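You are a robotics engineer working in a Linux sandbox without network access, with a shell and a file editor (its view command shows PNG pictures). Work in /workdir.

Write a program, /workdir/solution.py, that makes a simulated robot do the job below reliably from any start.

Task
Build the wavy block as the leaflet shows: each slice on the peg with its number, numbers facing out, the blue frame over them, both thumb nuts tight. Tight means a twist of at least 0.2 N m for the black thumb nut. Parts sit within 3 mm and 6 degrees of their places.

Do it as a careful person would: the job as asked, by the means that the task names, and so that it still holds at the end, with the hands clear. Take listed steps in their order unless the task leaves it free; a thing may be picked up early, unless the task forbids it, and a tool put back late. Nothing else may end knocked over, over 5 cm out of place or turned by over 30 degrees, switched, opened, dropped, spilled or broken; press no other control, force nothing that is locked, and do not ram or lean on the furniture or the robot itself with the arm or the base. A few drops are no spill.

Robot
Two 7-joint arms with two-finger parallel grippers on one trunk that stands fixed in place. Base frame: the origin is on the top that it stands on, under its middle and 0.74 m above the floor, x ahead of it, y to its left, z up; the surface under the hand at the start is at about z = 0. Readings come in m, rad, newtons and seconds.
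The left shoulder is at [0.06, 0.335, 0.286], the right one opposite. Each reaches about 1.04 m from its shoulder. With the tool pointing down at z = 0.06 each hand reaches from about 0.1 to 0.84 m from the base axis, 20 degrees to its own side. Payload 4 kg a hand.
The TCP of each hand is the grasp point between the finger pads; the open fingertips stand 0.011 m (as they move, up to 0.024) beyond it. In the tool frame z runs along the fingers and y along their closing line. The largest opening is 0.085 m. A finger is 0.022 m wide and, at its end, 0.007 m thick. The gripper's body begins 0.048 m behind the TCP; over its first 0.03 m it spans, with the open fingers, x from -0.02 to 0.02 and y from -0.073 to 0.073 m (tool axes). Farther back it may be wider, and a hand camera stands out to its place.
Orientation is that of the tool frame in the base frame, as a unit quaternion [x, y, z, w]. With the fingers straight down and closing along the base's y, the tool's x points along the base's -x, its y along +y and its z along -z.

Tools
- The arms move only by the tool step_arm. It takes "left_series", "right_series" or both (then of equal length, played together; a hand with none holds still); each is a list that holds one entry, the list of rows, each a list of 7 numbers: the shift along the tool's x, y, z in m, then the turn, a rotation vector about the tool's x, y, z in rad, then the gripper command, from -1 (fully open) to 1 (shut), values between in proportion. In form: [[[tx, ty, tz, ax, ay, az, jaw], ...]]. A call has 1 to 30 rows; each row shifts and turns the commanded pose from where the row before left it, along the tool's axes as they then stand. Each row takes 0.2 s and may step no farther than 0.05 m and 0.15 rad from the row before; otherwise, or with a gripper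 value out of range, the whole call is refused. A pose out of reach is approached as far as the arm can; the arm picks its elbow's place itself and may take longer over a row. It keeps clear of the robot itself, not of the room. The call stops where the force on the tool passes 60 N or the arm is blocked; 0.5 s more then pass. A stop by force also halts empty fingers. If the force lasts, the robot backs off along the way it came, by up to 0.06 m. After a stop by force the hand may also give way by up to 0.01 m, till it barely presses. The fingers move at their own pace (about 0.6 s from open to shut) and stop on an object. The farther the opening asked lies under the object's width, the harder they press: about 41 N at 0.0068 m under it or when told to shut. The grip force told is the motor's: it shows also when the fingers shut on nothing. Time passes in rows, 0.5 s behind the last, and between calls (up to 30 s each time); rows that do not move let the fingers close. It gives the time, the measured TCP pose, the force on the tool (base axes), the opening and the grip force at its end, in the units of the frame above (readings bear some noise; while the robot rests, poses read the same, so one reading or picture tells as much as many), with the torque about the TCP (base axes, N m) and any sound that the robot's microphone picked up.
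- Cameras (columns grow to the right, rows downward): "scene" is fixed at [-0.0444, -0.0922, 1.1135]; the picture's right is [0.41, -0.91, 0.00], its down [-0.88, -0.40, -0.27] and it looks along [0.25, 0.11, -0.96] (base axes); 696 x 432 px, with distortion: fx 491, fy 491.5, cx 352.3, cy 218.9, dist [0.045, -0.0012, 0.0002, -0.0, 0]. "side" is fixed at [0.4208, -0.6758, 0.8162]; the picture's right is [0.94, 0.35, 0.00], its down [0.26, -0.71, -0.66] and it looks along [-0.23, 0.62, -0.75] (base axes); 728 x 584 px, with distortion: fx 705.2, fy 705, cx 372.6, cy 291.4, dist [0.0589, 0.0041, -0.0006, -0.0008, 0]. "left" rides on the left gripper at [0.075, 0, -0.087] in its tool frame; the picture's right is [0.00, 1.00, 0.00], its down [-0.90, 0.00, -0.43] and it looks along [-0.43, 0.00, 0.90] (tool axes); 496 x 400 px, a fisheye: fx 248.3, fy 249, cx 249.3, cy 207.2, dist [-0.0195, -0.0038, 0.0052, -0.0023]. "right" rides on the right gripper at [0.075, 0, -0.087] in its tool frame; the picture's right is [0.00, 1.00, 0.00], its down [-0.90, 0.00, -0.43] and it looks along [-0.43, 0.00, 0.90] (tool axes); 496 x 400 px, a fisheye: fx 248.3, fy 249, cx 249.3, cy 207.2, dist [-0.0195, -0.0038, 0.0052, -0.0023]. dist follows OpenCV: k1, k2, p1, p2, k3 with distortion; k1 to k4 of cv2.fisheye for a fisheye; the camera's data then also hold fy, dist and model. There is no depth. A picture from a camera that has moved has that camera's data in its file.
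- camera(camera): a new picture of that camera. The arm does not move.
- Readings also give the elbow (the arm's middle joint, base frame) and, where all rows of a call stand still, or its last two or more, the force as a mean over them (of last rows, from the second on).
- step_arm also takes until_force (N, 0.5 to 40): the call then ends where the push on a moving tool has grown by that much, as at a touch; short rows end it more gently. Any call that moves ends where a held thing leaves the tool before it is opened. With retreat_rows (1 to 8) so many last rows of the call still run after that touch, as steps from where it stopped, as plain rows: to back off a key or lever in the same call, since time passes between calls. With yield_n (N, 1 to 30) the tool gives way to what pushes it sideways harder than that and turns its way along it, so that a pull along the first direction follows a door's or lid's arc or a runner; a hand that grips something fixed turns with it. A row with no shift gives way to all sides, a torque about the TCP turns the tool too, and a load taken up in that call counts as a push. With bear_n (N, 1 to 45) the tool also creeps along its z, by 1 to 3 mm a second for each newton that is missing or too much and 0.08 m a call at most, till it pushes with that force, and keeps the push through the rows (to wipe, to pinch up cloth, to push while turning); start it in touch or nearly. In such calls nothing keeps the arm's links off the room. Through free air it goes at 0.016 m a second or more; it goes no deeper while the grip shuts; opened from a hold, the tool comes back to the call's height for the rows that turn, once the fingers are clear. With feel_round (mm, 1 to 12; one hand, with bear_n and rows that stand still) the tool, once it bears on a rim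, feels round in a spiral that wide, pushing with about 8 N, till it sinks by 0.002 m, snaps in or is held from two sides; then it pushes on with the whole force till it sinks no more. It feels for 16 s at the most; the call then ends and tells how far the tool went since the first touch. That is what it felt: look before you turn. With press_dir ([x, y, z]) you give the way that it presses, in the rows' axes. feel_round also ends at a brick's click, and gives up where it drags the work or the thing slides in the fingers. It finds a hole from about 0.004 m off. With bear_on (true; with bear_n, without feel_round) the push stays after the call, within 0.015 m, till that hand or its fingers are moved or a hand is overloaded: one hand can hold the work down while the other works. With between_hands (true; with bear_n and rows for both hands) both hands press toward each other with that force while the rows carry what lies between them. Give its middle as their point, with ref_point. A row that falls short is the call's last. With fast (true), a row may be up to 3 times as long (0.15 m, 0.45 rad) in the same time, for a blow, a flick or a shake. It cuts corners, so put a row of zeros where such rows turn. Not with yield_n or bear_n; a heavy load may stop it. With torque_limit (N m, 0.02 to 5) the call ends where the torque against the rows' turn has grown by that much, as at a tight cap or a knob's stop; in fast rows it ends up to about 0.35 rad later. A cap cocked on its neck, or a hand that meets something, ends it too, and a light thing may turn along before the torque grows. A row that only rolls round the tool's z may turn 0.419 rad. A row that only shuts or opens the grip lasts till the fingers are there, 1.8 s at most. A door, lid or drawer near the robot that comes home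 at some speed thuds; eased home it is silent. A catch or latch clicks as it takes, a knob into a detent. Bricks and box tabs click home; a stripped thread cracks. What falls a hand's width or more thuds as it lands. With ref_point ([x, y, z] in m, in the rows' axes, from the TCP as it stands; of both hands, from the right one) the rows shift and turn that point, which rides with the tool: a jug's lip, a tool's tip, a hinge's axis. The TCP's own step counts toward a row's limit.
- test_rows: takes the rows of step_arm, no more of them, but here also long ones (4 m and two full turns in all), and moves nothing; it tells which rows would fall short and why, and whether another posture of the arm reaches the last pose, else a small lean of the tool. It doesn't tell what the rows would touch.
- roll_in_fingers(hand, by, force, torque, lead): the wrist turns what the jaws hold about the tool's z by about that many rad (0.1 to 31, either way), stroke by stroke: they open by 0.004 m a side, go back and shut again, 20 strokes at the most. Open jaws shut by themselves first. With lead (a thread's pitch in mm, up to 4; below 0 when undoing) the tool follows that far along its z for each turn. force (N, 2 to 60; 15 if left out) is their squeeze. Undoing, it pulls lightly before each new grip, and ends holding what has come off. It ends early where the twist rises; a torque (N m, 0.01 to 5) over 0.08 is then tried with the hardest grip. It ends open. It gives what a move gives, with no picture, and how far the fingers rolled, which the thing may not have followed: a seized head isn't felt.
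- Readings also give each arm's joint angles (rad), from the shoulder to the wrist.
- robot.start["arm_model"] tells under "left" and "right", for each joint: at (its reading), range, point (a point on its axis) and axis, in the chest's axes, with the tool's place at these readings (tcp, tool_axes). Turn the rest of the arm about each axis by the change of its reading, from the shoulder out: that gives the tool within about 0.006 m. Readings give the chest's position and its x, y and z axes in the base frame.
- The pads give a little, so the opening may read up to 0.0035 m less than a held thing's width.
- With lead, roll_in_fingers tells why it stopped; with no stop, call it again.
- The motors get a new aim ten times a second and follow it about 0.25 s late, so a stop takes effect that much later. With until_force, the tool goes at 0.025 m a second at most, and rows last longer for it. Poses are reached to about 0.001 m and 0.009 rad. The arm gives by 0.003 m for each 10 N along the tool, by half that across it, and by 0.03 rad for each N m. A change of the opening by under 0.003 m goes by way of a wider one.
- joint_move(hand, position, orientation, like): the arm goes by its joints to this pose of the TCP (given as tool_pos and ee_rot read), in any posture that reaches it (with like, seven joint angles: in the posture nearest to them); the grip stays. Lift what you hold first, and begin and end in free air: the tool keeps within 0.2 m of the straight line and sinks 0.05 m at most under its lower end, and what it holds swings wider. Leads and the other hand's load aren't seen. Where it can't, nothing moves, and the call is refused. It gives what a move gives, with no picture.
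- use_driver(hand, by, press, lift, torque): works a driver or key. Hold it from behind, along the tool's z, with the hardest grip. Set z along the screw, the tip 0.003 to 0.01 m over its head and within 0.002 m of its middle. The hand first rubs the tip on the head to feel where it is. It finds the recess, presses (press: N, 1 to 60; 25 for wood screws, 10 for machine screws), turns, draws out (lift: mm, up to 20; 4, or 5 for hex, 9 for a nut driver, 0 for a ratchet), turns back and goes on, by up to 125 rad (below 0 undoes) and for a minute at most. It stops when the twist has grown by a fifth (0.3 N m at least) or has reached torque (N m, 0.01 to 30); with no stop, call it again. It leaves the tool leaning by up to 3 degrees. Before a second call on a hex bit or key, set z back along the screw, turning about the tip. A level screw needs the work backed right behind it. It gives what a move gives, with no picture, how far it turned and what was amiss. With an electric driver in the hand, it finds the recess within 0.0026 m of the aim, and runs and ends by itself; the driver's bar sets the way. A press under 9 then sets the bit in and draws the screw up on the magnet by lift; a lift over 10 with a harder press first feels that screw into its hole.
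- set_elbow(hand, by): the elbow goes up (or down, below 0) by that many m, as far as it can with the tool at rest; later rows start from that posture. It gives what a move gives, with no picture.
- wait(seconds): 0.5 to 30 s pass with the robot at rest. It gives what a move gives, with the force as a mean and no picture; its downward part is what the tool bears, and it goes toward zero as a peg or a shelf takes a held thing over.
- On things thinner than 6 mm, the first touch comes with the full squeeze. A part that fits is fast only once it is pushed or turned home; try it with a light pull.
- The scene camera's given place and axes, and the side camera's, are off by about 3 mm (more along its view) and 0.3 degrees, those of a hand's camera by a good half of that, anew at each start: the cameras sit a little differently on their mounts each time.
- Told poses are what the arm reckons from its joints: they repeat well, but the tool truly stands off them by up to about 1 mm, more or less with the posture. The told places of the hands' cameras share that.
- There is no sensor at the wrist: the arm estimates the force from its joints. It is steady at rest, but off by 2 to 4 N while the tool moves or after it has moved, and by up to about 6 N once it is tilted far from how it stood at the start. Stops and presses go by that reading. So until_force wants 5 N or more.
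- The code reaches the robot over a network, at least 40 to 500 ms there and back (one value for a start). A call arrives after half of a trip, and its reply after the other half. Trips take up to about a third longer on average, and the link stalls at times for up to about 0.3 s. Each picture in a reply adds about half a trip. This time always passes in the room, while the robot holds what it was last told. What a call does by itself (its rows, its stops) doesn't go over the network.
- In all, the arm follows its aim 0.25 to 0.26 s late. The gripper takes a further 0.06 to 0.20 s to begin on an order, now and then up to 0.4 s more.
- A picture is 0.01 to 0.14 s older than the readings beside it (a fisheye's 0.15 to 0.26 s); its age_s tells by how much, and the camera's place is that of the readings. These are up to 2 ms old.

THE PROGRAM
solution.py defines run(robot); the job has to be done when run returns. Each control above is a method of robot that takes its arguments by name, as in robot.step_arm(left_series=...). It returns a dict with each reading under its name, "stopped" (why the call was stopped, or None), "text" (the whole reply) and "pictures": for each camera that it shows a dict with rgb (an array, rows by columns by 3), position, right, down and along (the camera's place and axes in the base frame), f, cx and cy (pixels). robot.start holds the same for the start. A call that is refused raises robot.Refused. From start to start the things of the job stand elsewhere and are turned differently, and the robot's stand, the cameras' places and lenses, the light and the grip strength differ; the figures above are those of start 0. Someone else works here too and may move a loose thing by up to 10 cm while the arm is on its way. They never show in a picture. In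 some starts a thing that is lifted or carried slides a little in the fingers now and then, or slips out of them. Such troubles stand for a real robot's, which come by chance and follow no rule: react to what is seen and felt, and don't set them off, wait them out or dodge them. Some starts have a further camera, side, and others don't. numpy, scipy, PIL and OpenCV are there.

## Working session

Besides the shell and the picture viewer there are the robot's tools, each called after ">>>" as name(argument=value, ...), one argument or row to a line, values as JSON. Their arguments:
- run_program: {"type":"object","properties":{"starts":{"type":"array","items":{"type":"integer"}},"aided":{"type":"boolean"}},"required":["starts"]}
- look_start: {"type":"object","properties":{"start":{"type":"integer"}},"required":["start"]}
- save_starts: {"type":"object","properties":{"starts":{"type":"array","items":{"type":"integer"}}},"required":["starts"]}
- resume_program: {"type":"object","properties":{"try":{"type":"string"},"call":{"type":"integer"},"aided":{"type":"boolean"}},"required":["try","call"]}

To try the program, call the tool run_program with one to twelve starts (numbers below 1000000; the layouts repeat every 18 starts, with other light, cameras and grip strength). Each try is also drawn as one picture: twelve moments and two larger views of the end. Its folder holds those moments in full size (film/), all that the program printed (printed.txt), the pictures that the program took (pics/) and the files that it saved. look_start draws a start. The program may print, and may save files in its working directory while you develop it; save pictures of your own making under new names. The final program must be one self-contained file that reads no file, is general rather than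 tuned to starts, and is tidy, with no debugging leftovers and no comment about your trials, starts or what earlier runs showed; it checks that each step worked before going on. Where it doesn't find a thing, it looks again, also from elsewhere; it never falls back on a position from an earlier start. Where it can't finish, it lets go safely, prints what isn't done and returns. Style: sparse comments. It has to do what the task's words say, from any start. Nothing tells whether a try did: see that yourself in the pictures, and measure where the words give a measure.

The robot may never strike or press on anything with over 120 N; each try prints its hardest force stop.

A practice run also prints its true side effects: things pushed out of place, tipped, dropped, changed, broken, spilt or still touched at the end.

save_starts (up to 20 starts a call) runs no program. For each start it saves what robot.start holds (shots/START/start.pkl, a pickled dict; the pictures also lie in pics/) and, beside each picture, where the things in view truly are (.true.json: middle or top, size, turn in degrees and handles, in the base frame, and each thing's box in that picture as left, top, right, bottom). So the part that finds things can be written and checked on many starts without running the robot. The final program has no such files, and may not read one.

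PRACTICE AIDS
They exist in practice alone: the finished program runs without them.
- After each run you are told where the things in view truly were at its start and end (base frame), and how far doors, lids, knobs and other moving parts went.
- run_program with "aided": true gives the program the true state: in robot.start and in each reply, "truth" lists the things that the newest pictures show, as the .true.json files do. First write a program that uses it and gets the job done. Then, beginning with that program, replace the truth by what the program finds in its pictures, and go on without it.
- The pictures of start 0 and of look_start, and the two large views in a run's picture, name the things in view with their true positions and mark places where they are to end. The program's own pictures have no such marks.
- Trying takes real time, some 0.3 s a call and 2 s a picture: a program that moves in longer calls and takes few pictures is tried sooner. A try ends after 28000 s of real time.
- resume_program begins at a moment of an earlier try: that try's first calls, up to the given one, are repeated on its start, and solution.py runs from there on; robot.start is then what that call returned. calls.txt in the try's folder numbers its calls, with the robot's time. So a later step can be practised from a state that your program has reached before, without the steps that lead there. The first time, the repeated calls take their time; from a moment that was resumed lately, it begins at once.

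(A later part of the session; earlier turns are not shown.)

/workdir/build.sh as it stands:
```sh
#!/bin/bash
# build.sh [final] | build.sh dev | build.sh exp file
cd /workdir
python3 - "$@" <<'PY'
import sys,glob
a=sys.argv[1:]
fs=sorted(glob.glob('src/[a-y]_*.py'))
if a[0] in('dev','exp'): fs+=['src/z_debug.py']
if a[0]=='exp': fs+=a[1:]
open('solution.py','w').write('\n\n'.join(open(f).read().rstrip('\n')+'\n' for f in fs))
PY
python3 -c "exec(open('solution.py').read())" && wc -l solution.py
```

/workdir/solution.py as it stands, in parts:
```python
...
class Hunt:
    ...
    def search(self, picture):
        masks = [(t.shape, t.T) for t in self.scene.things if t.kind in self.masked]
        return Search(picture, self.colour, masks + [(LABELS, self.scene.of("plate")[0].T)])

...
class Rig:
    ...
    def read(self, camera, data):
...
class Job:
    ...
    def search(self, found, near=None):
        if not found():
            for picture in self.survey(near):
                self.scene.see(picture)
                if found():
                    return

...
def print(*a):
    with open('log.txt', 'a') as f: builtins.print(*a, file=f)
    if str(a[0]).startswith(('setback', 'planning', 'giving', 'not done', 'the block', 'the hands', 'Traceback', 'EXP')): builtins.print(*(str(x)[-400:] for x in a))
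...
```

```bash
cd /workdir && cat src/h_plan.py
```

```text
# ---------------------------------------------------------------- choosing a hand and a grasp

Grasp = collections.namedtuple("Grasp", "name pose width opening cost rest")
Plan = collections.namedtuple("Plan", "thing hand grasp goal final pick place")
HOVER, MOST_LEAN, FINGER_WIDTH = 0.09, np.radians(62), 0.022


def grasp(tip, width, opening, yaw=0.0, lean=0.0, camera=0.0, cost=0.0, rest=np.eye(4)):
    """The fingertips' middle at the tip, closing across the yaw's direction and leaning along it."""
    tool = pose(tip, turn(Z * yaw) @ turn(Y * lean)) @ tool_down(Z * finger_reach(width), camera)
    return Grasp((width, yaw, lean, camera, *np.round(tip, 2)), tool, width, opening, cost, rest)


def over(tool, height):
    """The tool drawn back as straight upward as it can be without moving along the fingers' closing line."""
    return pose(height * unit(Z - tool[2, 1] * tool[:3, 1])) @ tool


def drawn_back(tool, height=0.07):
    return tool @ pose(Z * height / tool[2, 2])


def fitting_grasps(thing):
    """Grasps with which the thing can be brought to its place on the plate."""
    if thing.kind == "slice":
        return [grasp((0.005, 0, max(0.017, thing.shape.high[2] - 0.039)), 0.052, 0.074)]
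    if thing.kind == "frame":
        return [grasp((0.02 * np.cos(yaw), 0, 0.0046), 0.0756, WIDEST, yaw) for yaw in steps(2)]
    return [grasp((0, 0, 0.003), 0.0252, 0.045, yaw) for yaw in steps(12)]


def pinches(thing):
    """Where the thing can be held: the point, the yaw, the width, the opening, how far past the point, a cost."""
    if thing.kind == "nut":
        return [((0, 0, 0.01), yaw, 0.0252, 0.042, 0.007, 0.0) for yaw in steps(6, np.pi)]
    if thing.kind == "frame":
        rails = [((x, y, 0.007), 0, 0.0106, 0.035, 0.004, 0.2 + 8 * abs(x)) for x in (0, 0.04, -0.04) for y in (-0.0325, 0.0325)]
        return rails + [((x, 0, 0.007), 0, 0.032, 0.055, 0.004, 0.6) for x in (-0.105, 0.105)]
    point = (0, 0, max(thing.shape.high[2] - 0.027, 0.022))
    return [(point, 0, 0.052, 0.074, 0.012, 0.0), (point, np.pi / 2, 0.018, 0.042, 0.007, 0.1)]


def deepest_tip(point, axes, floors, most):
    """How far past the point, and where, the fingertips can go with their corners above the floors."""
    side, back, tips = axes[:, 0], axes[:, 2], []
    for shift in np.arange(-8, 9) * MM:
        start = point + shift * side
        room = [(start @ up - height - FINGER_WIDTH / 2 * abs(side @ up)) / max(back @ up, 1e-6) for up, height in floors]
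        depth = min(most, *room)
        tips.append((depth - 0.3 * abs(shift), depth, start - depth * back))
    return max(tips, key=lambda tip: tip[0])[1:]


def carrying_grasps(thing, T):
    """Grasps of the thing at T with which it can be stood on the table, or at least turned a quarter toward that."""
    found = [hold._replace(cost=0.3) for hold in fitting_grasps(thing) if thing.kind != "nut" and T[2, 2] > 0.5]
    for (point, yaw, width, opening, most, cost), lean in itertools.product(pinches(thing), np.radians(np.arange(-150, 151, 15))):
        axes, quarter = turn(Z * yaw) @ turn(Y * lean), np.sign(lean) * np.pi / 2 * (abs(lean) > MOST_LEAN)
        rest = resting(thing.shape, turn(-quarter * axes[:, 1]))
        leans = np.arccos(np.clip([T[2, :3] @ axes[:, 2], rest[2, :3] @ axes[:, 2]], -1, 1))
        floors = [(up, (thing.shape.points @ up).min() + 0.0015) for up in (T[2, :3], rest[2, :3])]
        over_feet = thing.kind == "slice" and yaw == 0
        if leans.max() > MOST_LEAN or abs(T[2, :3] @ axes[:, 1]) > 0.75 or over_feet and abs(lean) > 1.6:
            continue
        for limit in (most, 0.0)[:1 + (not upright(T))]:
            depth, tip = deepest_tip(np.array(point), axes, floors + [(Z, (FOOT + 2) * MM)] * over_feet, limit)
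            price = cost + 0.6 * (leans ** 2).sum() + 5 * bool(quarter) + 40 * (most - depth)
            found += [grasp(tip, width, opening, yaw, lean, camera, price, rest) for camera in steps(2) if depth > -0.003]
    return found


class Planner:
    def __init__(self, rig):
        self.rig, self.scene = rig, rig.scene
        self.failures = {hand: [] for hand in HANDS}

    def reach(self, hand, thing, T, hold, near=None):
        """The posture over the thing at T from which the hand can come down to the grasp, and its cost."""
        tool = T @ hold.pose
        poses = [over(tool, height) for height in (HOVER, HOVER / 2, 0)]
        q, cost = self.rig.posture(hand, poses, (hold.width, hold.opening), [thing], near=near)
        for failed, penalty in self.failures[hand]:
            shift, angle = gap(failed, tool)
            cost += penalty * np.exp(-(shift / 0.04) ** 2 - (angle / 0.4) ** 2)
        return q, cost

    def reach_place(self, hand, thing, goal, hold, near=None):
        """Like reach, for a place on the plate, where a nut needs room for the wrist to turn."""
        poses = [raised(goal @ hold.pose, height) for height in (HOVER, HOVER / 2, 0)]
        skip = [t for t in self.scene.things if t is thing or t.home is not None or t.kind == "plate"]
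        q, cost = self.rig.posture(hand, poses, (hold.width,), skip, near=near)
        if thing.kind == "nut" and q is not None:
            cost += 0.4 * abs(q[6] * self.rig.arms[hand].signs[6] + 2.3)
        return q, cost

    def goals(self, thing, homes):
        turns = {"slice": 1, "frame": 2, "nut": 12}[thing.kind]
        return [self.scene.of("plate")[0].T @ home @ flat(0, 0, yaw) for home in homes for yaw in steps(turns)]

    def feasible(self, hand, pick, place):
        return all(len(self.rig.parking(other_hand(hand), [q])) for q in (pick, place))

    def placing(self, hand, thing, homes):
        """The best goal on the plate for the thing's first fitting grasp: cost, posture and tool pose."""
        hold = fitting_grasps(thing)[0]
        options = [(*self.reach_place(hand, thing, goal, hold), goal) for goal in self.goals(thing, homes)]
        q, cost, goal = min(options, key=lambda option: option[1])
        return cost, q, goal @ hold.pose

    def direct(self, thing, T, placings):
        plans = []
        for (hand, (cost, place, tool)), hold in itertools.product(placings.items(), fitting_grasps(thing)):
            if cost < np.inf:
                pick, more = self.reach(hand, thing, T, hold)
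                if more < np.inf:
                    plans.append((cost + more, Plan(thing, hand, hold, tool @ inv(hold.pose), True, pick, place)))
        for cost, plan in sorted(plans, key=lambda option: option[0]):
            if self.feasible(plan.hand, plan.pick, plan.place):
                return cost, plan
        return np.inf, None

    def picks(self, thing, T, holds):
        """Cost, hand, grasp and posture for each way to take the thing at T, the cheapest first."""
        found = []
        for hand, hold in itertools.product(HANDS, holds):
            pick, cost = self.reach(hand, thing, T, hold)
            found.append((cost + hold.cost, hand, hold, pick))
        return sorted(found, key=lambda option: option[0])

    def spots(self, hand, thing, rest):
        """Poses in which the thing rests on bare table with room round it, the handiest first."""
        bare = ndimage.binary_erosion(self.scene.bare, iterations=2)
        poses = np.array([flat(x, y, yaw) for x in np.arange(0.14, 0.56, 0.03) for yaw in steps(8)
                          for y in np.arange(*self.scene.table[:, 1], 0.03)]) @ rest
        points = thing.shape.balls[:, :3] @ poses[:, :3, :3].swapaxes(1, 2) + poses[:, None, :3, 3]
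        good = bare[cell(points)].all(1)
        poses, points = poses[good], points[good]
        room = self.rig.room_for(thing, points)
        places = poses[:, :3, 3]
        far = {h: np.linalg.norm((places - arm.shoulder)[:, :2], axis=1) for h, arm in self.rig.arms.items()}
        cost = np.linalg.norm(places - thing.T[:3, 3], axis=1) + 10 * np.maximum(0.07 - room, 0)
        cost += 4 * (np.maximum(0.3 - np.minimum(*far.values()), 0) + np.maximum(far[hand] - 0.72, 0))
        cost += self.rig.random.uniform(0, 0.1, len(cost))
        return poses[room > 0.025][np.argsort(cost[room > 0.025])]

    def onward(self, thing, spot, placings):
        """The cost of the next step from a spot: to the plate, or to stand the thing up."""
        if upright(spot):
            return self.direct(thing, spot, placings)[0]
        picks = self.picks(thing, spot, [hold for hold in carrying_grasps(thing, spot) if upright(hold.rest)])
        return picks[0][0] if picks else np.inf

    def setting_down(self, hand, thing, hold, placings=None, near=None):
        """The best spot for a thing held like this, and the posture over it."""
        best = np.inf, None, None
        for tried, spot in enumerate(self.spots(hand, thing, hold.rest)[:600]):
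            place, cost = self.reach(hand, thing, spot, hold, near)
            if cost + 0.02 * tried < best[0]:
                cost += 0.02 * tried + (self.onward(thing, spot, placings) if placings else 0)
                if cost < best[0] and self.feasible(hand, place, place):
                    best = cost, spot, place
            if tried > (20 if best[0] < 6 else 150) and best[1] is not None:
                break
        return best[1:]

    def aside(self, thing, placings=None, limit=np.inf):
        """A plan that brings the thing to a free spot, if there is one under the limit of cost."""
        for cost, hand, hold, pick in self.picks(thing, thing.T, carrying_grasps(thing, thing.T))[:12]:
            if cost < limit and self.feasible(hand, pick, pick):
                spot, place = self.setting_down(hand, thing, hold, placings, pick)
                if spot is not None:
                    return Plan(thing, hand, hold, spot, False, pick, place)

    def plan(self, thing, homes):
        """Straight to one of the homes on the plate where that can be done, else by way of a free spot."""
        placings = {hand: self.placing(hand, thing, homes) for hand in HANDS}
        cost, plan = (np.inf, None) if thing.astray else self.direct(thing, thing.T, placings)
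        return plan if cost < 3.5 else self.aside(thing, placings, cost - 2.5) or plan

    def clearing(self, thing):
        """A plan that takes away a loose neighbour of the thing."""
        points = apply(thing.T, thing.shape.balls[:, :3])
        near = {t: box_distance(points, t.T, t.shape.hull).min() for t in self.scene.things if t.loose and t is not thing}
        for neighbour in sorted(near, key=near.get):
            plan = near[neighbour] < 0.06 and self.aside(neighbour)
            if plan:
                return plan
        raise Trouble(f"neither hand can get at the {thing.kind}")

    def shifts(self, thing):
        """Clear ways along the table to places where the thing can be taken, the best first."""
        points, options = apply(thing.T, thing.shape.balls[:, :3]), []
        for length, yaw in itertools.product((0.04, 0.07, 0.11), steps(16)):
            shift = length * turn(Z * yaw) @ X
            path = points + np.linspace(0, 1, 7)[:, None, None] * shift
            room = self.rig.room_for(thing, path)
            if room.min() > min(room[0], 0.016) - 0.001 and within(path[-1], self.scene.table).all():
                options.append((length - 3 * min(room[-1], 0.05), shift))
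        holds = carrying_grasps(thing, thing.T)
        for _, shift in sorted(options, key=lambda option: option[0]):
            if all(self.picks(thing, pose(part * shift) @ thing.T, holds)[0][0] < np.inf for part in (1, 0.7)):
                yield shift

    def pull(self, thing):
        """A way to draw the thing out of a tight place under the shut fingertips: hand, posture, touch, shift."""
        top, balls = np.r_[thing.middle[:2], apply(thing.T, thing.shape.points)[:, 2].max()], hand_balls(0)
        for shift, lean in ((shift, lean) for shift in self.shifts(thing) for lean in (0, 0.4, 0.7, 1.0)):
            options = []
            for hand, yaw, camera in itertools.product(HANDS, steps(12), steps(4 if lean else 1)):
                tool = flat(0, 0, yaw) @ pose(axes=turn(Y * lean)) @ tool_down((0, 0, 0), camera)
                tool[:3, 3] = top - finger_reach(0) * tool[:3, 2]
                tool = raised(tool, top[2] - (apply(tool, balls[:, :3])[:, 2] - balls[:, 3]).min())
                path = [drawn_back(tool), tool, pose(shift / 2) @ tool, pose(shift) @ tool, drawn_back(pose(shift) @ tool)]
                q, cost = self.rig.posture(hand, path, (0,), [thing])
                options += [(cost + self.rig.random.uniform(0, 0.3), hand, q, tool)] * bool(cost < np.inf)
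            for _, hand, q, tool in sorted(options, key=lambda option: option[0]):
                if self.feasible(hand, q, q):
                    return hand, q, tool, shift
```

```bash
cd /workdir && ./build.sh final && python3 - <<'E'
import ast,re,collections
src=open('solution.py').read(); t=ast.parse(src)
names=collections.Counter(re.findall(r'[A-Za-z_][A-Za-z_0-9]*',src))
defs=set()
for n in ast.walk(t):
    if isinstance(n,(ast.FunctionDef,ast.ClassDef)): defs.add(n.name)
    if isinstance(n,ast.Name) and isinstance(n.ctx,ast.Store): defs.add(n.id)
    if isinstance(n,ast.Attribute) and isinstance(n.ctx,ast.Store): defs.add(n.attr)
    if isinstance(n,ast.alias): defs.add((n.asname or n.name).split('.')[0])
    if isinstance(n,ast.arg): defs.add(n.arg)
print('used once:',[d for d in defs if names[d]<2])
# unused locals and args per function
for f in ast.walk(t):
    if isinstance(f,ast.FunctionDef):
        st={n.id for n in ast.walk(f) if isinstance(n,ast.Name) and isinstance(n.ctx,ast.Store)}|{a.arg for a in f.args.args}
        ld={n.id for n in ast.walk(f) if isinstance(n,ast.Name) and isinstance(n.ctx,ast.Load)}
        u=st-ld-{'_','self'}
        if u: print(f.name,u)
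print('longest line',max(len(l) for l in src.splitlines()))
print([l for l in src.splitlines() if re.search(r'truth|pickle|open\(|debug|runs/|shots',l)])
E
grep -n "#" solution.py | grep -v -- "-----"; cp -r src src_bak7
```

```text
2116 solution.py
used once: ['run']
longest line 130
[]
294:# Height of each slice's top at its left edge, middle and right edge: on the numbered end, then on the far end.
795:# For each kind: the shapes to look for, each with the way that it stands and the turns to try.
983:    # Which slice is which
1021:# For each kind: its colour, the kinds that could be taken for it or hide it, and its ways to rest, as turns in degrees.
1187:    # Clearance and postures
1299:    # Commands
1656:# Its bevelled edges make a slice look this much farther from the camera than it is.
1658:# The twists are well over the 0.2 N m asked for, since the arm feels them only roughly.
1712:    # Looking
1827:    # Taking and letting go
1968:    # Fitting
2036:    # The nuts
```

>>> run_program(
  starts=[54,55,56,57,58,59,60,61,62,63,64,65],
  aided=false,
)

```text
start 54: the program ran to its end; ended at 1115 s after 346 calls; force stops 0; side effects: none; picture: runs/026_start54/film.png
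truly, at the start (base frame, m): block slice middle [0.488, -0.202, 0.026], turned 75.0 degrees; block slice middle [0.113, 0.08, 0.022], turned -122.0 degrees; block slice middle [0.194, -0.174, 0.029], turned 64.0 degrees; block slice middle [0.347, 0.303, 0.034], turned -67.0 degrees; block slice middle [0.435, -0.288, 0.035], turned 168.0 degrees; block slice middle [0.281, -0.225, 0.034], turned -123.0 degrees; block slice middle [0.334, 0.419, 0.029], turned -28.0 degrees; block slice middle [0.203, 0.449, 0.027], turned 51.0 degrees; blue clamp frame middle [0.423, 0.06, 0.007], turned -88.0 degrees; black thumb nut middle [0.199, 0.213, 0.008], turned -46.0 degrees; black thumb nut middle [0.176, -0.241, 0.008], turned -80.0 degrees; leaflet middle [0.583, 0.047, 0.133], turned -90.0 degrees; filament spool middle [0.605, -0.41, 0.033], turned 90.0 degrees
truly, at the end (base frame, m): block slice middle [0.29, 0.125, 0.038], turned -90.0 degrees; block slice middle [0.29, 0.107, 0.034], turned -90.0 degrees; block slice middle [0.29, 0.088, 0.04], turned -90.0 degrees; block slice middle [0.29, 0.069, 0.046], turned -90.0 degrees; block slice middle [0.29, 0.051, 0.047], turned -90.0 degrees; block slice middle [0.29, 0.032, 0.046], turned -89.0 degrees; block slice middle [0.29, 0.013, 0.041], turned -90.0 degrees; block slice middle [0.29, -0.005, 0.039], turned -90.0 degrees; blue clamp frame middle [0.291, 0.06, 0.027], turned -90.0 degrees; black thumb nut middle [0.29, 0.174, 0.042], turned 165.0 degrees; black thumb nut middle [0.29, -0.054, 0.041], turned 147.0 degrees; leaflet middle [0.583, 0.047, 0.133], turned -90.0 degrees
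setback: the slice slipped out of the fingers
the block is built

start 55: the program ran to its end; ended at 1126 s after 434 calls; force stops 0; side effects: none; picture: runs/026_start55/film.png
truly, at the start (base frame, m): block slice middle [0.317, -0.319, 0.026], turned 64.0 degrees; block slice middle [0.304, 0.089, 0.022], turned 79.0 degrees; block slice middle [0.425, -0.516, 0.029], turned -24.0 degrees; block slice middle [0.404, 0.103, 0.034], turned -88.0 degrees; block slice middle [0.383, -0.428, 0.035], turned -91.0 degrees; block slice middle [0.159, -0.445, 0.034], turned -88.0 degrees; block slice middle [0.412, 0.227, 0.029], turned -82.0 degrees; block slice middle [0.076, 0.123, 0.027], turned 89.0 degrees; blue clamp frame middle [0.155, -0.125, 0.007], turned 84.0 degrees; black thumb nut middle [0.536, 0.098, 0.008], turned -160.0 degrees; black thumb nut middle [0.266, -0.549, 0.008], turned -50.0 degrees; leaflet middle [0.604, -0.198, 0.133], turned -85.0 degrees; filament spool middle [0.605, -0.61, 0.033], turned 90.0 degrees; filament spool middle [0.605, 0.33, 0.033], turned 90.0 degrees
truly, at the end (base frame, m): block slice middle [0.29, -0.075, 0.037], turned -91.0 degrees; block slice middle [0.29, -0.093, 0.034], turned -90.0 degrees; block slice middle [0.29, -0.112, 0.04], turned -90.0 degrees; block slice middle [0.29, -0.131, 0.046], turned -90.0 degrees; block slice middle [0.29, -0.149, 0.047], turned -90.0 degrees; block slice middle [0.29, -0.168, 0.046], turned -90.0 degrees; block slice middle [0.29, -0.187, 0.041], turned -90.0 degrees; block slice middle [0.29, -0.205, 0.039], turned -90.0 degrees; blue clamp frame middle [0.29, -0.141, 0.027], turned 90.0 degrees; black thumb nut middle [0.29, -0.254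, 0.042], turned 0.0 degrees; black thumb nut middle [0.29, -0.026, 0.041], turned 65.0 degrees; leaflet middle [0.605, -0.198, 0.133], turned -85.0 degrees; filament spool middle [0.605, -0.61, 0.033], turned 90.0 degrees
setback: the slice slipped out of the fingers
setback: the slice slipped out of the fingers
setback: the slice slipped out of the fingers
the block is built

start 56: the program ran to its end; ended at 952 s after 294 calls; force stops 0; side effects: none; picture: runs/026_start56/film.png
truly, at the start (base frame, m): block slice middle [0.517, -0.174, 0.026], turned 117.0 degrees; block slice middle [0.287, 0.278, 0.022], turned -82.0 degrees; block slice middle [0.216, -0.302, 0.029], turned 150.0 degrees; block slice middle [0.444, 0.398, 0.034], turned -80.0 degrees; block slice middle [0.162, 0.036, 0.035], turned -141.0 degrees; block slice middle [0.218, -0.151, 0.034], turned -111.0 degrees; block slice middle [0.324, 0.446, 0.029], turned 72.0 degrees; block slice middle [0.16, 0.144, 0.027], turned 172.0 degrees; blue clamp frame middle [0.424, 0.041, 0.007], turned -87.0 degrees; black thumb nut middle [0.066, 0.183, 0.008], turned 147.0 degrees; black thumb nut middle [0.141, -0.229, 0.008], turned 115.0 degrees; leaflet middle [0.6, 0.098, 0.133], turned -84.0 degrees; filament spool middle [0.605, -0.41, 0.033], turned 90.0 degrees
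truly, at the end (base frame, m): block slice middle [0.29, 0.125, 0.038], turned -90.0 degrees; block slice middle [0.29, 0.106, 0.034], turned -90.0 degrees; block slice middle [0.29, 0.088, 0.041], turned -90.0 degrees; block slice middle [0.29, 0.069, 0.046], turned -90.0 degrees; block slice middle [0.29, 0.051, 0.047], turned -90.0 degrees; block slice middle [0.29, 0.032, 0.046], turned -90.0 degrees; block slice middle [0.29, 0.013, 0.041], turned -90.0 degrees; block slice middle [0.29, -0.005, 0.039], turned -90.0 degrees; blue clamp frame middle [0.291, 0.06, 0.027], turned -90.0 degrees; black thumb nut middle [0.29, -0.054, 0.041], turned 95.0 degrees; black thumb nut middle [0.29, 0.174, 0.042], turned 78.0 degrees; leaflet middle [0.6, 0.098, 0.133], turned -84.0 degrees
the block is built

start 57: the program ran to its end; ended at 1099 s after 349 calls; force stops 0; side effects: none; picture: runs/026_start57/film.png
truly, at the start (base frame, m): block slice middle [0.408, -0.348, 0.026], turned -130.0 degrees; block slice middle [0.186, 0.343, 0.022], turned -140.0 degrees; block slice middle [0.167, -0.024, 0.029], turned -153.0 degrees; block slice middle [0.366, 0.319, 0.034], turned -81.0 degrees; block slice middle [0.577, -0.192, 0.035], turned -24.0 degrees; block slice middle [0.294, -0.239, 0.034], turned -91.0 degrees; block slice middle [0.277, 0.27, 0.029], turned 155.0 degrees; block slice middle [0.435, 0.152, 0.027], turned -97.0 degrees; blue clamp frame middle [0.399, -0.038, 0.007], turned -82.0 degrees; black thumb nut middle [0.391, 0.261, 0.008], turned -150.0 degrees; black thumb nut middle [0.255, -0.194, 0.008], turned -171.0 degrees; leaflet middle [0.607, 0.078, 0.133], turned -95.0 degrees; filament spool middle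 [0.605, -0.41, 0.033], turned 90.0 degrees
truly, at the end (base frame, m): block slice middle [0.29, 0.125, 0.038], turned -90.0 degrees; block slice middle [0.29, 0.107, 0.034], turned -90.0 degrees; block slice middle [0.29, 0.088, 0.041], turned -90.0 degrees; block slice middle [0.29, 0.07, 0.046], turned -90.0 degrees; block slice middle [0.29, 0.051, 0.047], turned -90.0 degrees; block slice middle [0.29, 0.032, 0.046], turned -90.0 degrees; block slice middle [0.29, 0.014, 0.041], turned -90.0 degrees; block slice middle [0.29, -0.005, 0.039], turned -90.0 degrees; blue clamp frame middle [0.291, 0.06, 0.027], turned -90.0 degrees; black thumb nut middle [0.29, 0.174, 0.042], turned 136.0 degrees; black thumb nut middle [0.29, -0.054, 0.041], turned 122.0 degrees; leaflet middle [0.607, 0.078, 0.133], turned -95.0 degrees; filament spool middle [0.605, 0.53, 0.033], turned 90.0 degrees
the block is built

start 58: the program ran to its end; ended at 943 s after 314 calls; force stops 0; side effects: none; picture: runs/026_start58/film.png
truly, at the start (base frame, m): block slice middle [0.399, -0.209, 0.026], turned 142.0 degrees; block slice middle [0.141, 0.237, 0.022], turned -117.0 degrees; block slice middle [0.187, 0.071, 0.029], turned -69.0 degrees; block slice middle [0.464, 0.385, 0.034], turned -110.0 degrees; block slice middle [0.508, -0.213, 0.035], turned 168.0 degrees; block slice middle [0.253, -0.252, 0.034], turned -117.0 degrees; block slice middle [0.174, 0.356, 0.029], turned -60.0 degrees; block slice middle [0.34, 0.355, 0.027], turned 94.0 degrees; blue clamp frame middle [0.422, 0.152, 0.007], turned -82.0 degrees; black thumb nut middle [0.199, 0.299, 0.008], turned -71.0 degrees; black thumb nut middle [0.214, -0.178, 0.008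], turned 76.0 degrees; leaflet middle [0.613, 0.073, 0.133], turned -86.0 degrees; filament spool middle [0.605, -0.41, 0.033], turned 90.0 degrees
truly, at the end (base frame, m): block slice middle [0.29, 0.125, 0.038], turned -90.0 degrees; block slice middle [0.29, 0.107, 0.034], turned -90.0 degrees; block slice middle [0.29, 0.088, 0.04], turned -90.0 degrees; block slice middle [0.29, 0.069, 0.046], turned -90.0 degrees; block slice middle [0.29, 0.051, 0.047], turned -90.0 degrees; block slice middle [0.29, 0.032, 0.046], turned -90.0 degrees; block slice middle [0.29, 0.013, 0.041], turned -90.0 degrees; block slice middle [0.29, -0.005, 0.039], turned -90.0 degrees; blue clamp frame middle [0.291, 0.06, 0.027], turned -90.0 degrees; black thumb nut middle [0.29, -0.054, 0.041], turned -117.0 degrees; black thumb nut middle [0.29, 0.174, 0.042], turned 142.0 degrees; leaflet middle [0.613, 0.073, 0.133], turned -86.0 degrees
the block is built

start 59: the program ran to its end; ended at 1069 s after 414 calls; force stops 0; side effects: none; picture: runs/026_start59/film.png
truly, at the start (base frame, m): block slice middle [0.195, -0.002, 0.026], turned 95.0 degrees; block slice middle [0.195, 0.109, 0.022], turned -119.0 degrees; block slice middle [0.428, -0.32, 0.029], turned -25.0 degrees; block slice middle [0.277, 0.373, 0.034], turned -70.0 degrees; block slice middle [0.264, -0.336, 0.035], turned -140.0 degrees; block slice middle [0.376, -0.203, 0.034], turned -130.0 degrees; block slice middle [0.2, 0.324, 0.029], turned -97.0 degrees; block slice middle [0.165, 0.189, 0.027], turned -20.0 degrees; blue clamp frame middle [0.417, 0.086, 0.007], turned -91.0 degrees; black thumb nut middle [0.348, 0.352, 0.008], turned 146.0 degrees;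 black thumb nut middle [0.238, -0.268, 0.008], turned -34.0 degrees; leaflet middle [0.588, 0.018, 0.133], turned -89.0 degrees; filament spool middle [0.605, -0.41, 0.033], turned 90.0 degrees
truly, at the end (base frame, m): block slice middle [0.29, 0.125, 0.038], turned -90.0 degrees; block slice middle [0.29, 0.107, 0.034], turned -90.0 degrees; block slice middle [0.29, 0.088, 0.041], turned -90.0 degrees; block slice middle [0.29, 0.07, 0.046], turned -91.0 degrees; block slice middle [0.29, 0.051, 0.047], turned -90.0 degrees; block slice middle [0.29, 0.032, 0.046], turned -90.0 degrees; block slice middle [0.29, 0.014, 0.041], turned -90.0 degrees; block slice middle [0.29, -0.005, 0.039], turned -90.0 degrees; blue clamp frame middle [0.291, 0.061, 0.027], turned -90.0 degrees; black thumb nut middle [0.29, 0.174, 0.042], turned 85.0 degrees; black thumb nut middle [0.29, -0.054, 0.041], turned -165.0 degrees; leaflet middle [0.588, 0.018, 0.133], turned -89.0 degrees
setback: the slice cannot be made out in the fingers
planning anew: the slice is not as it seemed
the block is built

start 60: the program ran to its end; ended at 995 s after 369 calls; force stops 0; side effects: none; picture: runs/026_start60/film.png
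truly, at the start (base frame, m): block slice middle [0.291, -0.337, 0.026], turned 87.0 degrees; block slice middle [0.188, 0.129, 0.022], turned 104.0 degrees; block slice middle [0.193, -0.143, 0.029], turned 120.0 degrees; block slice middle [0.345, 0.264, 0.034], turned -83.0 degrees; block slice middle [0.232, -0.269, 0.035], turned -162.0 degrees; block slice middle [0.158, -0.356, 0.034], turned -115.0 degrees; block slice middle [0.485, 0.229, 0.029], turned -112.0 degrees; block slice middle [0.353, 0.186, 0.027], turned 69.0 degrees; blue clamp frame middle [0.43, -0.054, 0.007], turned -89.0 degrees; black thumb nut middle [0.135, 0.035, 0.008], turned -53.0 degrees; black thumb nut middle [0.36, -0.346, 0.008], turned -69.0 degrees; leaflet middle [0.599, -0.063, 0.133], turned -91.0 degrees; filament spool middle [0.605, -0.51, 0.033], turned 90.0 degrees
truly, at the end (base frame, m): block slice middle [0.29, 0.025, 0.038], turned -91.0 degrees; block slice middle [0.29, 0.006, 0.034], turned -90.0 degrees; block slice middle [0.29, -0.012, 0.041], turned -90.0 degrees; block slice middle [0.29, -0.03, 0.046], turned -90.0 degrees; block slice middle [0.29, -0.049, 0.047], turned -90.0 degrees; block slice middle [0.29, -0.068, 0.046], turned -90.0 degrees; block slice middle [0.29, -0.086, 0.041], turned -90.0 degrees; block slice middle [0.29, -0.105, 0.039], turned -89.0 degrees; blue clamp frame middle [0.291, -0.04, 0.027], turned -90.0 degrees; black thumb nut middle [0.29, -0.154, 0.041], turned 145.0 degrees; black thumb nut middle [0.29, 0.074, 0.042], turned 137.0 degrees; leaflet middle [0.599, -0.063, 0.133], turned -91.0 degrees
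setback: the nut slipped out of the fingers
the block is built

start 61: the program ran to its end; ended at 1973 s after 575 calls; force stops 0; side effects: none; picture: runs/026_start61/film.png
truly, at the start (base frame, m): block slice middle [0.36, -0.051, 0.026], turned -6.0 degrees; block slice middle [0.148, 0.534, 0.022], turned -162.0 degrees; block slice middle [0.125, 0.0, 0.029], turned -140.0 degrees; block slice middle [0.307, 0.501, 0.034], turned -65.0 degrees; block slice middle [0.136, -0.199, 0.035], turned 95.0 degrees; block slice middle [0.388, -0.145, 0.034], turned -64.0 degrees; block slice middle [0.339, 0.574, 0.029], turned 76.0 degrees; block slice middle [0.448, 0.48, 0.027], turned -79.0 degrees; blue clamp frame middle [0.423, 0.16, 0.007], turned -88.0 degrees; black thumb nut middle [0.324, 0.422, 0.008], turned -48.0 degrees; black thumb nut middle [0.303, -0.221, 0.008], turned -91.0 degrees; leaflet middle [0.587, 0.097, 0.133], turned -87.0 degrees; filament spool middle [0.605, 0.63, 0.033], turned 90.0 degrees
truly, at the end (base frame, m): block slice middle [0.29, 0.225, 0.038], turned -90.0 degrees; block slice middle [0.29, 0.206, 0.034], turned -90.0 degrees; block slice middle [0.29, 0.188, 0.041], turned -90.0 degrees; block slice middle [0.29, 0.169, 0.046], turned -90.0 degrees; block slice middle [0.29, 0.15, 0.047], turned -90.0 degrees; block slice middle [0.29, 0.132, 0.046], turned -90.0 degrees; block slice middle [0.29, 0.113, 0.041], turned -90.0 degrees; block slice middle [0.29, 0.095, 0.039], turned -90.0 degrees; blue clamp frame middle [0.291, 0.16, 0.027], turned -90.0 degrees; black thumb nut middle [0.29, 0.274, 0.042], turned 52.0 degrees; black thumb nut middle [0.29, 0.046, 0.041], turned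 -102.0 degrees; leaflet middle [0.587, 0.097, 0.133], turned -87.0 degrees; filament spool middle [0.605, 0.63, 0.033], turned 90.0 degrees
setback: the nut could not be picked up
the block is built

start 62: the program ran to its end; ended at 1409 s after 532 calls; force stops 0; side effects: none; picture: runs/026_start62/film.png
truly, at the start (base frame, m): block slice middle [0.324, -0.216, 0.026], turned -45.0 degrees; block slice middle [-0.039, 0.239, 0.022], turned 27.0 degrees; block slice middle [0.071, -0.109, 0.029], turned -141.0 degrees; block slice middle [0.19, 0.399, 0.034], turned -87.0 degrees; block slice middle [0.056, -0.194, 0.035], turned 68.0 degrees; block slice middle [0.17, -0.183, 0.034], turned -72.0 degrees; block slice middle [0.264, 0.528, 0.029], turned -26.0 degrees; block slice middle [0.193, 0.309, 0.027], turned 77.0 degrees; blue clamp frame middle [0.323, 0.053, 0.007], turned -90.0 degrees; black thumb nut middle [0.105, 0.034, 0.008], turned -78.0 degrees; black thumb nut middle [0.281, -0.349, 0.008], turned 37.0 degrees; filament spool middle [0.505, -0.41, 0.033], turned 90.0 degrees; leaflet middle [0.49, -0.024, 0.133], turned -90.0 degrees
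truly, at the end (base frame, m): block slice middle [0.19, 0.125, 0.038], turned -89.0 degrees; block slice middle [0.19, 0.107, 0.034], turned -90.0 degrees; block slice middle [0.19, 0.088, 0.041], turned -90.0 degrees; block slice middle [0.19, 0.069, 0.046], turned -90.0 degrees; block slice middle [0.19, 0.051, 0.047], turned -90.0 degrees; block slice middle [0.19, 0.032, 0.046], turned -90.0 degrees; block slice middle [0.19, 0.013, 0.041], turned -90.0 degrees; block slice middle [0.19, -0.005, 0.039], turned -90.0 degrees; blue clamp frame middle [0.191, 0.061, 0.028], turned -90.0 degrees; black thumb nut middle [0.19, -0.054, 0.041], turned -54.0 degrees; black thumb nut middle [0.382, -0.14, 0.01], turned 55.0 degrees; leaflet middle [0.49, -0.025, 0.133], turned -90.0 degrees
setback: the slice slipped out of the fingers
planning anew: the nut has moved
setback: the nut slipped out of the fingers
setback: neither hand can get at the nut
setback: neither hand can get at the nut
setback: neither hand can get at the nut
setback: neither hand can get at the nut
setback: neither hand can get at the nut
setback: neither hand can get at the nut
setback: neither hand can get at the nut
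setback: neither hand can get at the nut
setback: neither hand can get at the nut
setback: neither hand can get at the nut
setback: neither hand can get at the nut
giving up: too many setbacks
not done: a thumb nut

start 63: the program ran to its end; ended at 986 s after 329 calls; force stops 0; side effects: none; picture: runs/026_start63/film.png
truly, at the start (base frame, m): block slice middle [0.322, -0.174, 0.026], turned 85.0 degrees; block slice middle [0.144, 0.244, 0.022], turned 152.0 degrees; block slice middle [0.1, -0.097, 0.029], turned -30.0 degrees; block slice middle [0.46, 0.333, 0.034], turned -78.0 degrees; block slice middle [0.411, -0.198, 0.035], turned 90.0 degrees; block slice middle [0.162, -0.19, 0.034], turned -74.0 degrees; block slice middle [0.298, 0.384, 0.029], turned -161.0 degrees; block slice middle [0.329, 0.502, 0.027], turned -73.0 degrees; blue clamp frame middle [0.445, 0.031, 0.007], turned -95.0 degrees; black thumb nut middle [0.335, 0.284, 0.008], turned -84.0 degrees; black thumb nut middle [0.267, -0.317, 0.008], turned 78.0 degrees; leaflet middle [0.627, 0.102, 0.133], turned -88.0 degrees; filament spool middle [0.605, -0.41, 0.033], turned 90.0 degrees
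truly, at the end (base frame, m): block slice middle [0.29, 0.125, 0.038], turned -91.0 degrees; block slice middle [0.29, 0.107, 0.034], turned -90.0 degrees; block slice middle [0.29, 0.088, 0.041], turned -91.0 degrees; block slice middle [0.29, 0.069, 0.046], turned -90.0 degrees; block slice middle [0.29, 0.051, 0.047], turned -90.0 degrees; block slice middle [0.29, 0.032, 0.046], turned -90.0 degrees; block slice middle [0.29, 0.013, 0.041], turned -90.0 degrees; block slice middle [0.29, -0.005, 0.039], turned -90.0 degrees; blue clamp frame middle [0.291, 0.059, 0.027], turned -90.0 degrees; black thumb nut middle [0.29, -0.054, 0.041], turned -155.0 degrees; black thumb nut middle [0.29, 0.174, 0.042], turned -97.0 degrees; leaflet middle [0.627, 0.102, 0.133], turned -88.0 degrees
the block is built

start 64: the program ran to its end; ended at 1011 s after 371 calls; force stops 0; side effects: none; picture: runs/026_start64/film.png
truly, at the start (base frame, m): block slice middle [0.315, -0.382, 0.026], turned 111.0 degrees; block slice middle [0.245, 0.198, 0.022], turned 150.0 degrees; block slice middle [0.406, -0.397, 0.029], turned 175.0 degrees; block slice middle [0.362, 0.254, 0.034], turned -69.0 degrees; block slice middle [0.24, -0.486, 0.035], turned 79.0 degrees; block slice middle [0.179, -0.312, 0.034], turned -70.0 degrees; block slice middle [0.076, -0.112, 0.029], turned -106.0 degrees; block slice middle [0.144, 0.202, 0.027], turned 173.0 degrees; blue clamp frame middle [0.375, -0.149, 0.007], turned -96.0 degrees; black thumb nut middle [0.422, 0.161, 0.008], turned -43.0 degrees; black thumb nut middle [0.244, -0.327, 0.008], turned 171.0 degrees; leaflet middle [0.552, -0.109, 0.133], turned -93.0 degrees; filament spool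 middle [0.555, -0.56, 0.033], turned 90.0 degrees
truly, at the end (base frame, m): block slice middle [0.24, -0.025, 0.038], turned -90.0 degrees; block slice middle [0.24, -0.044, 0.034], turned -90.0 degrees; block slice middle [0.24, -0.062, 0.041], turned -90.0 degrees; block slice middle [0.24, -0.081, 0.046], turned -90.0 degrees; block slice middle [0.24, -0.099, 0.047], turned -90.0 degrees; block slice middle [0.24, -0.118, 0.046], turned -90.0 degrees; block slice middle [0.24, -0.136, 0.041], turned -90.0 degrees; block slice middle [0.24, -0.155, 0.039], turned -89.0 degrees; blue clamp frame middle [0.241, -0.09, 0.027], turned -90.0 degrees; black thumb nut middle [0.24, -0.204, 0.041], turned 160.0 degrees; black thumb nut middle [0.24, 0.024, 0.042], turned 54.0 degrees; leaflet middle [0.552, -0.109, 0.133], turned -93.0 degrees
planning anew: the nut has moved
the block is built

start 65: the program ran to its end; ended at 1213 s after 466 calls; force stops 0; side effects: none; picture: runs/026_start65/film.png
truly, at the start (base frame, m): block slice middle [0.275, -0.31, 0.026], turned -52.0 degrees; block slice middle [0.151, -0.066, 0.022], turned 171.0 degrees; block slice middle [0.514, -0.296, 0.029], turned 121.0 degrees; block slice middle [0.344, 0.18, 0.034], turned -85.0 degrees; block slice middle [0.358, -0.263, 0.035], turned -56.0 degrees; block slice middle [0.188, -0.209, 0.034], turned -119.0 degrees; block slice middle [0.184, 0.17, 0.029], turned -103.0 degrees; block slice middle [0.395, 0.268, 0.027], turned -58.0 degrees; blue clamp frame middle [0.427, -0.041, 0.007], turned -91.0 degrees; black thumb nut middle [0.296, 0.326, 0.008], turned -82.0 degrees; black thumb nut middle [0.42, -0.327, 0.008], turned 29.0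 degrees; leaflet middle [0.597, -0.024, 0.133], turned -93.0 degrees; filament spool middle [0.605, -0.51, 0.033], turned 90.0 degrees
truly, at the end (base frame, m): block slice middle [0.29, 0.025, 0.037], turned -90.0 degrees; block slice middle [0.29, 0.006, 0.034], turned -91.0 degrees; block slice middle [0.29, -0.012, 0.04], turned -90.0 degrees; block slice middle [0.29, -0.031, 0.046], turned -90.0 degrees; block slice middle [0.29, -0.049, 0.047], turned -90.0 degrees; block slice middle [0.29, -0.068, 0.046], turned -90.0 degrees; block slice middle [0.29, -0.086, 0.041], turned -90.0 degrees; block slice middle [0.29, -0.105, 0.039], turned -90.0 degrees; blue clamp frame middle [0.29, -0.041, 0.027], turned -90.0 degrees; black thumb nut middle [0.29, -0.154, 0.042], turned -58.0 degrees; black thumb nut middle [0.29, 0.074, 0.041], turned 83.0 degrees; leaflet middle [0.597, -0.024, 0.133], turned -93.0 degrees; filament spool middle [0.605, -0.51, 0.033], turned 90.0 degrees
setback: the slice slipped out of the fingers
setback: no free way for the right hand
setback: the nut slipped out of the fingers
setback: the nut's thread did not catch
the block is built
```

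```bash
cd /workdir && ls runs/026_start62 runs/026_start62/film && tail -60 runs/026_start62/calls.txt | cut -c1-200; ls runs/026_start62/pics | tail -24
```

```text
runs/026_start62:
calls.txt
film
film.png
pics
printed.txt
solution.py

runs/026_start62/film:
00_0s.png
01_60s.png
02_114s.png
03_182s.png
04_290s.png
05_441s.png
06_789s.png
07_997s.png
08_1048s.png
09_1162s.png
10_1249s.png
11_1409s.png
473 1224.7 s camera
474 1227.2 s camera
475 1235.0 s joint_move
476 1235.3 s camera
477 1237.9 s camera
478 1246.1 s joint_move
479 1246.4 s camera
480 1248.9 s camera
481 1255.3 s joint_move
482 1255.6 s camera
483 1263.2 s joint_move
484 1263.5 s camera
485 1268.4 s joint_move
486 1268.7 s camera
487 1273.6 s joint_move
488 1273.8 s camera
489 1278.4 s joint_move
490 1281.8 s joint_move
491 1284.6 s joint_move
492 1284.8 s camera
493 1287.0 s joint_move
494 1291.8 s joint_move
495 1292.1 s camera
496 1297.2 s joint_move
497 1297.4 s camera
498 1299.1 s joint_move
499 1299.4 s camera
500 1308.4 s joint_move
501 1308.6 s camera
502 1321.2 s joint_move
503 1321.5 s camera
504 1324.8 s joint_move
505 1329.2 s joint_move
506 1329.5 s camera
507 1334.4 s joint_move
508 1334.7 s camera
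509 1343.4 s joint_move
510 1343.6 s camera
511 1348.6 s joint_move
512 1351.4 s joint_move
513 1351.7 s camera
514 1355.9 s joint_move
515 1356.2 s camera
516 1361.1 s joint_move
517 1361.3 s camera
518 1363.5 s camera
519 1371.3 s joint_move
520 1371.5 s camera
521 1376.6 s joint_move
522 1379.6 s joint_move
523 1383.5 s joint_move
524 1386.0 s joint_move
525 1389.7 s joint_move
526 1390.0 s camera
527 1395.1 s joint_move
528 1395.4 s camera
529 1400.2 s joint_move
530 1406.9 s joint_move
531 1407.2 s camera
532 1408.6 s camera
557_right.json
557_right.png
559_right.json
559_right.png
561_right.json
561_right.png
564_right.json
564_right.png
566_right.json
566_right.png
568_right.json
568_right.png
569_scene.json
569_scene.png
571_left.json
571_left.png
577_right.json
577_right.png
579_right.json
579_right.png
582_right.json
582_right.png
583_scene.json
583_scene.png
```

View /workdir/runs/026_start62/film.png

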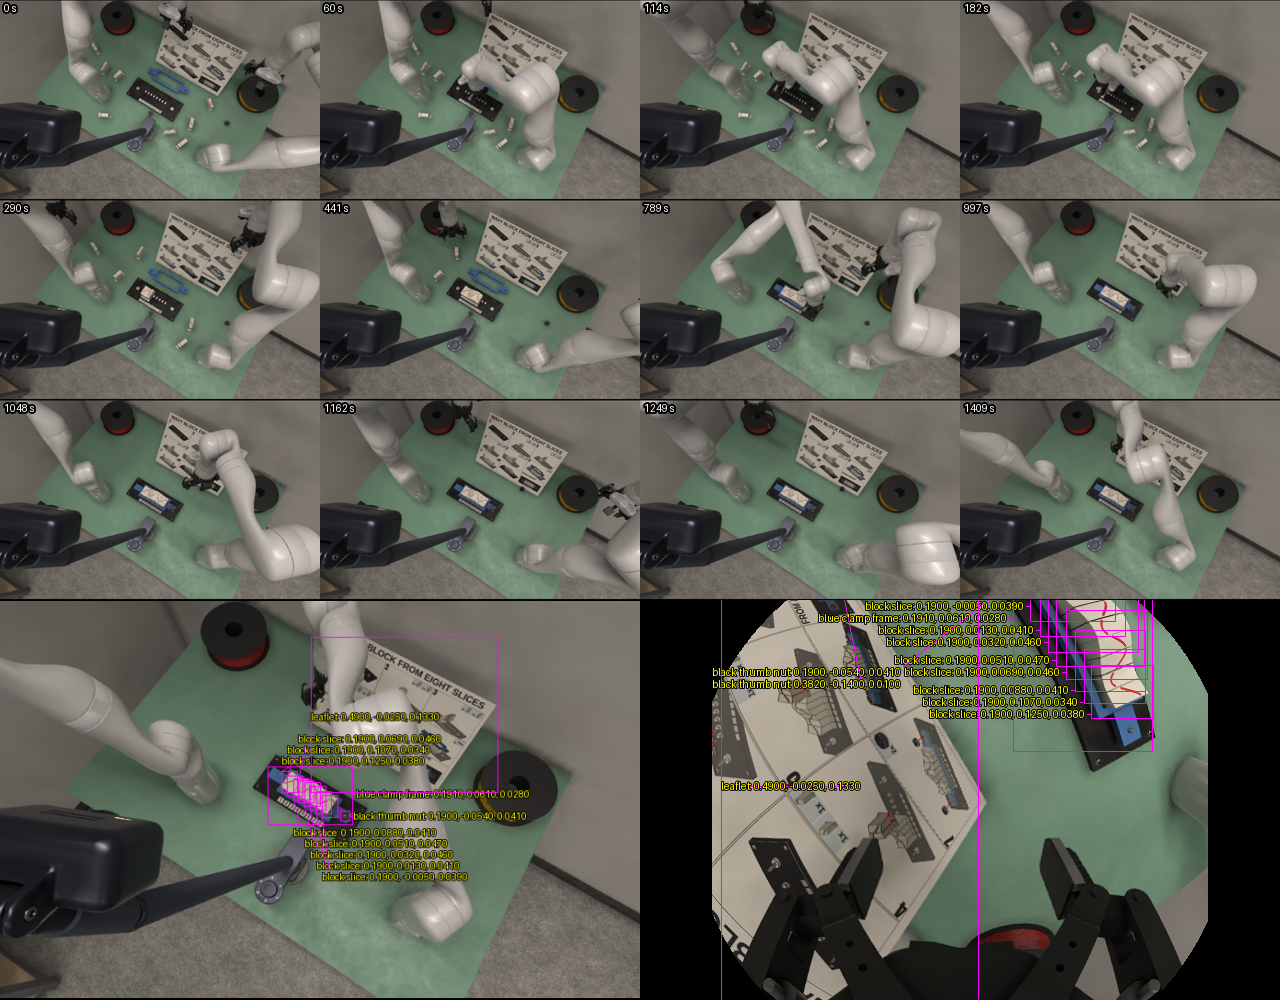

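```bash
cd /workdir && cat mont.py; sed -n 330,475p runs/026_start62/calls.txt | awk '{printf "%s:%s:%s  ", $1,$2,$4} END{print ""}'; ls runs/026_start62/pics/*.png | tail -110 | xargs -n1 basename | tr '\n' ' '
```

```text
import pickle,cv2,numpy as np,glob,sys,re
def load(f):
    if f.endswith('.png'): return cv2.imread(f)
    r=pickle.load(open(f,'rb'))
    p=list(r['pictures'].values())[0] if 'pictures' in r else r
    return p['rgb'][:,:,::-1]
def nat(s): return [int(t) if t.isdigit() else t for t in re.split(r'(\d+)',s)]
def mont(ims,cols,out,scale=1,labels=None):
    ims=[cv2.resize(np.ascontiguousarray(i),None,fx=scale,fy=scale,interpolation=cv2.INTER_CUBIC if scale>=1 else cv2.INTER_AREA) for i in ims]
    h=max(i.shape[0] for i in ims); w=max(i.shape[1] for i in ims)
    ims=[cv2.copyMakeBorder(i,0,h-i.shape[0],0,w-i.shape[1],cv2.BORDER_CONSTANT) for i in ims]
    if labels:
        for i,l in zip(ims,labels): cv2.putText(i,str(l),(3,14),0,0.45,(0,255,255),1)
    while len(ims)%cols: ims.append(np.zeros_like(ims[0]))
    cv2.imwrite(out,np.vstack([np.hstack(ims[i:i+cols]) for i in range(0,len(ims),cols)]))
if __name__=='__main__':
    out,cols,scale,flip=sys.argv[1],int(sys.argv[2]),float(sys.argv[3]),int(sys.argv[4])
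    fs=[f for a in sys.argv[5:] for f in sorted(glob.glob(a),key=nat)]
    ims=[load(f) for f in fs]
    if flip: ims=[i[::-1,::-1] for i in ims]
    ims=[(255*(i/255.)**0.75).astype(np.uint8) for i in ims]
    mont(ims,cols,out,scale,[f.split('/')[-1][:-4] for f in fs])
330:651.5:step_arm  331:652.7:step_arm  332:653.7:step_arm  333:715.3:roll_in_fingers  334:716.2:step_arm  335:788.7:roll_in_fingers  336:789.6:step_arm  337:848.4:roll_in_fingers  338:848.7:camera  339:850.0:step_arm  340:874.5:roll_in_fingers  341:875.5:step_arm  342:889.5:roll_in_fingers  343:891.0:step_arm  344:896.4:joint_move  345:899.9:joint_move  346:900.2:camera  347:902.8:step_arm  348:903.0:camera  349:904.8:step_arm  350:905.0:camera  351:906.6:step_arm  352:908.0:step_arm  353:909.3:joint_move  354:909.5:camera  355:911.5:step_arm  356:912.5:step_arm  357:914.5:step_arm  358:915.7:step_arm  359:917.2:step_arm  360:919.4:joint_move  361:921.7:joint_move  362:923.1:step_arm  363:927.7:joint_move  364:928.0:camera  365:931.4:step_arm  366:931.6:camera  367:936.0:step_arm  368:936.3:camera  369:943.8:joint_move  370:944.8:step_arm  371:948.3:joint_move  372:950.4:joint_move  373:950.7:camera  374:955.7:step_arm  375:956.0:camera  376:957.6:step_arm  377:957.9:camera  378:960.0:step_arm  379:961.5:step_arm  380:964.3:joint_move  381:964.6:camera  382:967.6:step_arm  383:968.6:step_arm  384:970.6:step_arm  385:971.7:step_arm  386:973.3:step_arm  387:976.5:joint_move  388:980.1:joint_move  389:980.3:camera  390:983.3:step_arm  391:983.6:camera  392:985.3:step_arm  393:985.5:camera  394:987.1:step_arm  395:988.5:step_arm  396:992.5:joint_move  397:996.7:joint_move  398:998.3:step_arm  399:1000.1:joint_move  400:1000.3:camera  401:1001.8:camera  402:1014.1:joint_move  403:1014.4:camera  404:1016.9:camera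  405:1021.3:joint_move  406:1021.5:camera  407:1025.9:joint_move  408:1026.2:camera  409:1031.2:joint_move  410:1031.4:camera  411:1036.4:joint_move  412:1036.7:camera  413:1038.6:camera  414:1045.3:joint_move  415:1045.6:camera  416:1047.5:camera  417:1053.3:joint_move  418:1054.8:step_arm  419:1058.5:joint_move  420:1063.2:joint_move  421:1063.5:camera  422:1067.7:joint_move  423:1068.0:camera  424:1075.9:joint_move  425:1076.2:camera  426:1078.0:joint_move  427:1078.3:camera  428:1083.4:joint_move  429:1083.7:camera  430:1088.7:joint_move  431:1088.9:camera  432:1093.4:joint_move  433:1093.7:camera  434:1095.4:camera  435:1100.3:joint_move  436:1100.6:camera  437:1105.7:joint_move  438:1109.6:joint_move  439:1113.5:joint_move  440:1115.8:joint_move  441:1116.0:camera  442:1118.7:joint_move  443:1122.1:joint_move  444:1122.4:camera  445:1127.3:joint_move  446:1127.5:camera  447:1129.8:camera  448:1134.6:joint_move  449:1138.5:joint_move  450:1138.7:camera  451:1141.3:camera  452:1146.0:joint_move  453:1149.6:joint_move  454:1152.5:joint_move  455:1159.7:joint_move  456:1160.0:camera  457:1162.5:camera  458:1179.4:joint_move  459:1179.6:camera  460:1186.0:joint_move  461:1191.0:joint_move  462:1195.8:joint_move  463:1198.0:joint_move  464:1198.3:camera  465:1201.1:joint_move  466:1205.2:joint_move  467:1208.5:joint_move  468:1211.7:joint_move  469:1212.0:camera  470:1212.4:camera  471:1219.8:joint_move  472:1224.5:joint_move  473:1224.7:camera  474:1227.2:camera  475:1235.0:joint_move  
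257_left.png 258_scene.png 261_left.png 263_left.png 265_left.png 270_left.png 274_left.png 276_left.png 279_left.png 282_left.png 290_right.png 292_right.png 294_right.png 298_right.png 301_right.png 304_right.png 307_right.png 310_right.png 313_right.png 315_right.png 317_right.png 321_right.png 324_right.png 326_right.png 331_right.png 334_right.png 340_left.png 342_left.png 344_left.png 349_left.png 358_left.png 360_left.png 362_left.png 367_left.png 369_left.png 385_left.png 394_left.png 396_left.png 398_left.png 402_left.png 412_right.png 414_right.png 416_right.png 422_left.png 424_left.png 426_left.png 430_left.png 438_right.png 440_right.png 442_right.png 450_right.png 451_scene.png 453_right.png 454_scene.png 456_right.png 458_right.png 460_right.png 462_right.png 463_scene.png 465_right.png 466_scene.png 471_left.png 473_left.png 475_left.png 477_left.png 479_left.png 481_left.png 483_left.png 484_scene.png 486_right.png 491_right.png 494_right.png 496_right.png 497_scene.png 500_left.png 501_scene.png 506_right.png 507_scene.png 509_right.png 514_right.png 519_left.png 520_scene.png 523_left.png 524_scene.png 526_right.png 527_scene.png 529_left.png 530_scene.png 532_right.png 534_right.png 536_right.png 538_right.png 542_left.png 545_left.png 547_left.png 549_left.png 551_left.png 554_left.png 557_right.png 559_right.png 561_right.png 564_right.png 566_right.png 568_right.png 569_scene.png 571_left.png 577_right.png 579_right.png 582_right.png 583_scene.png 
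```

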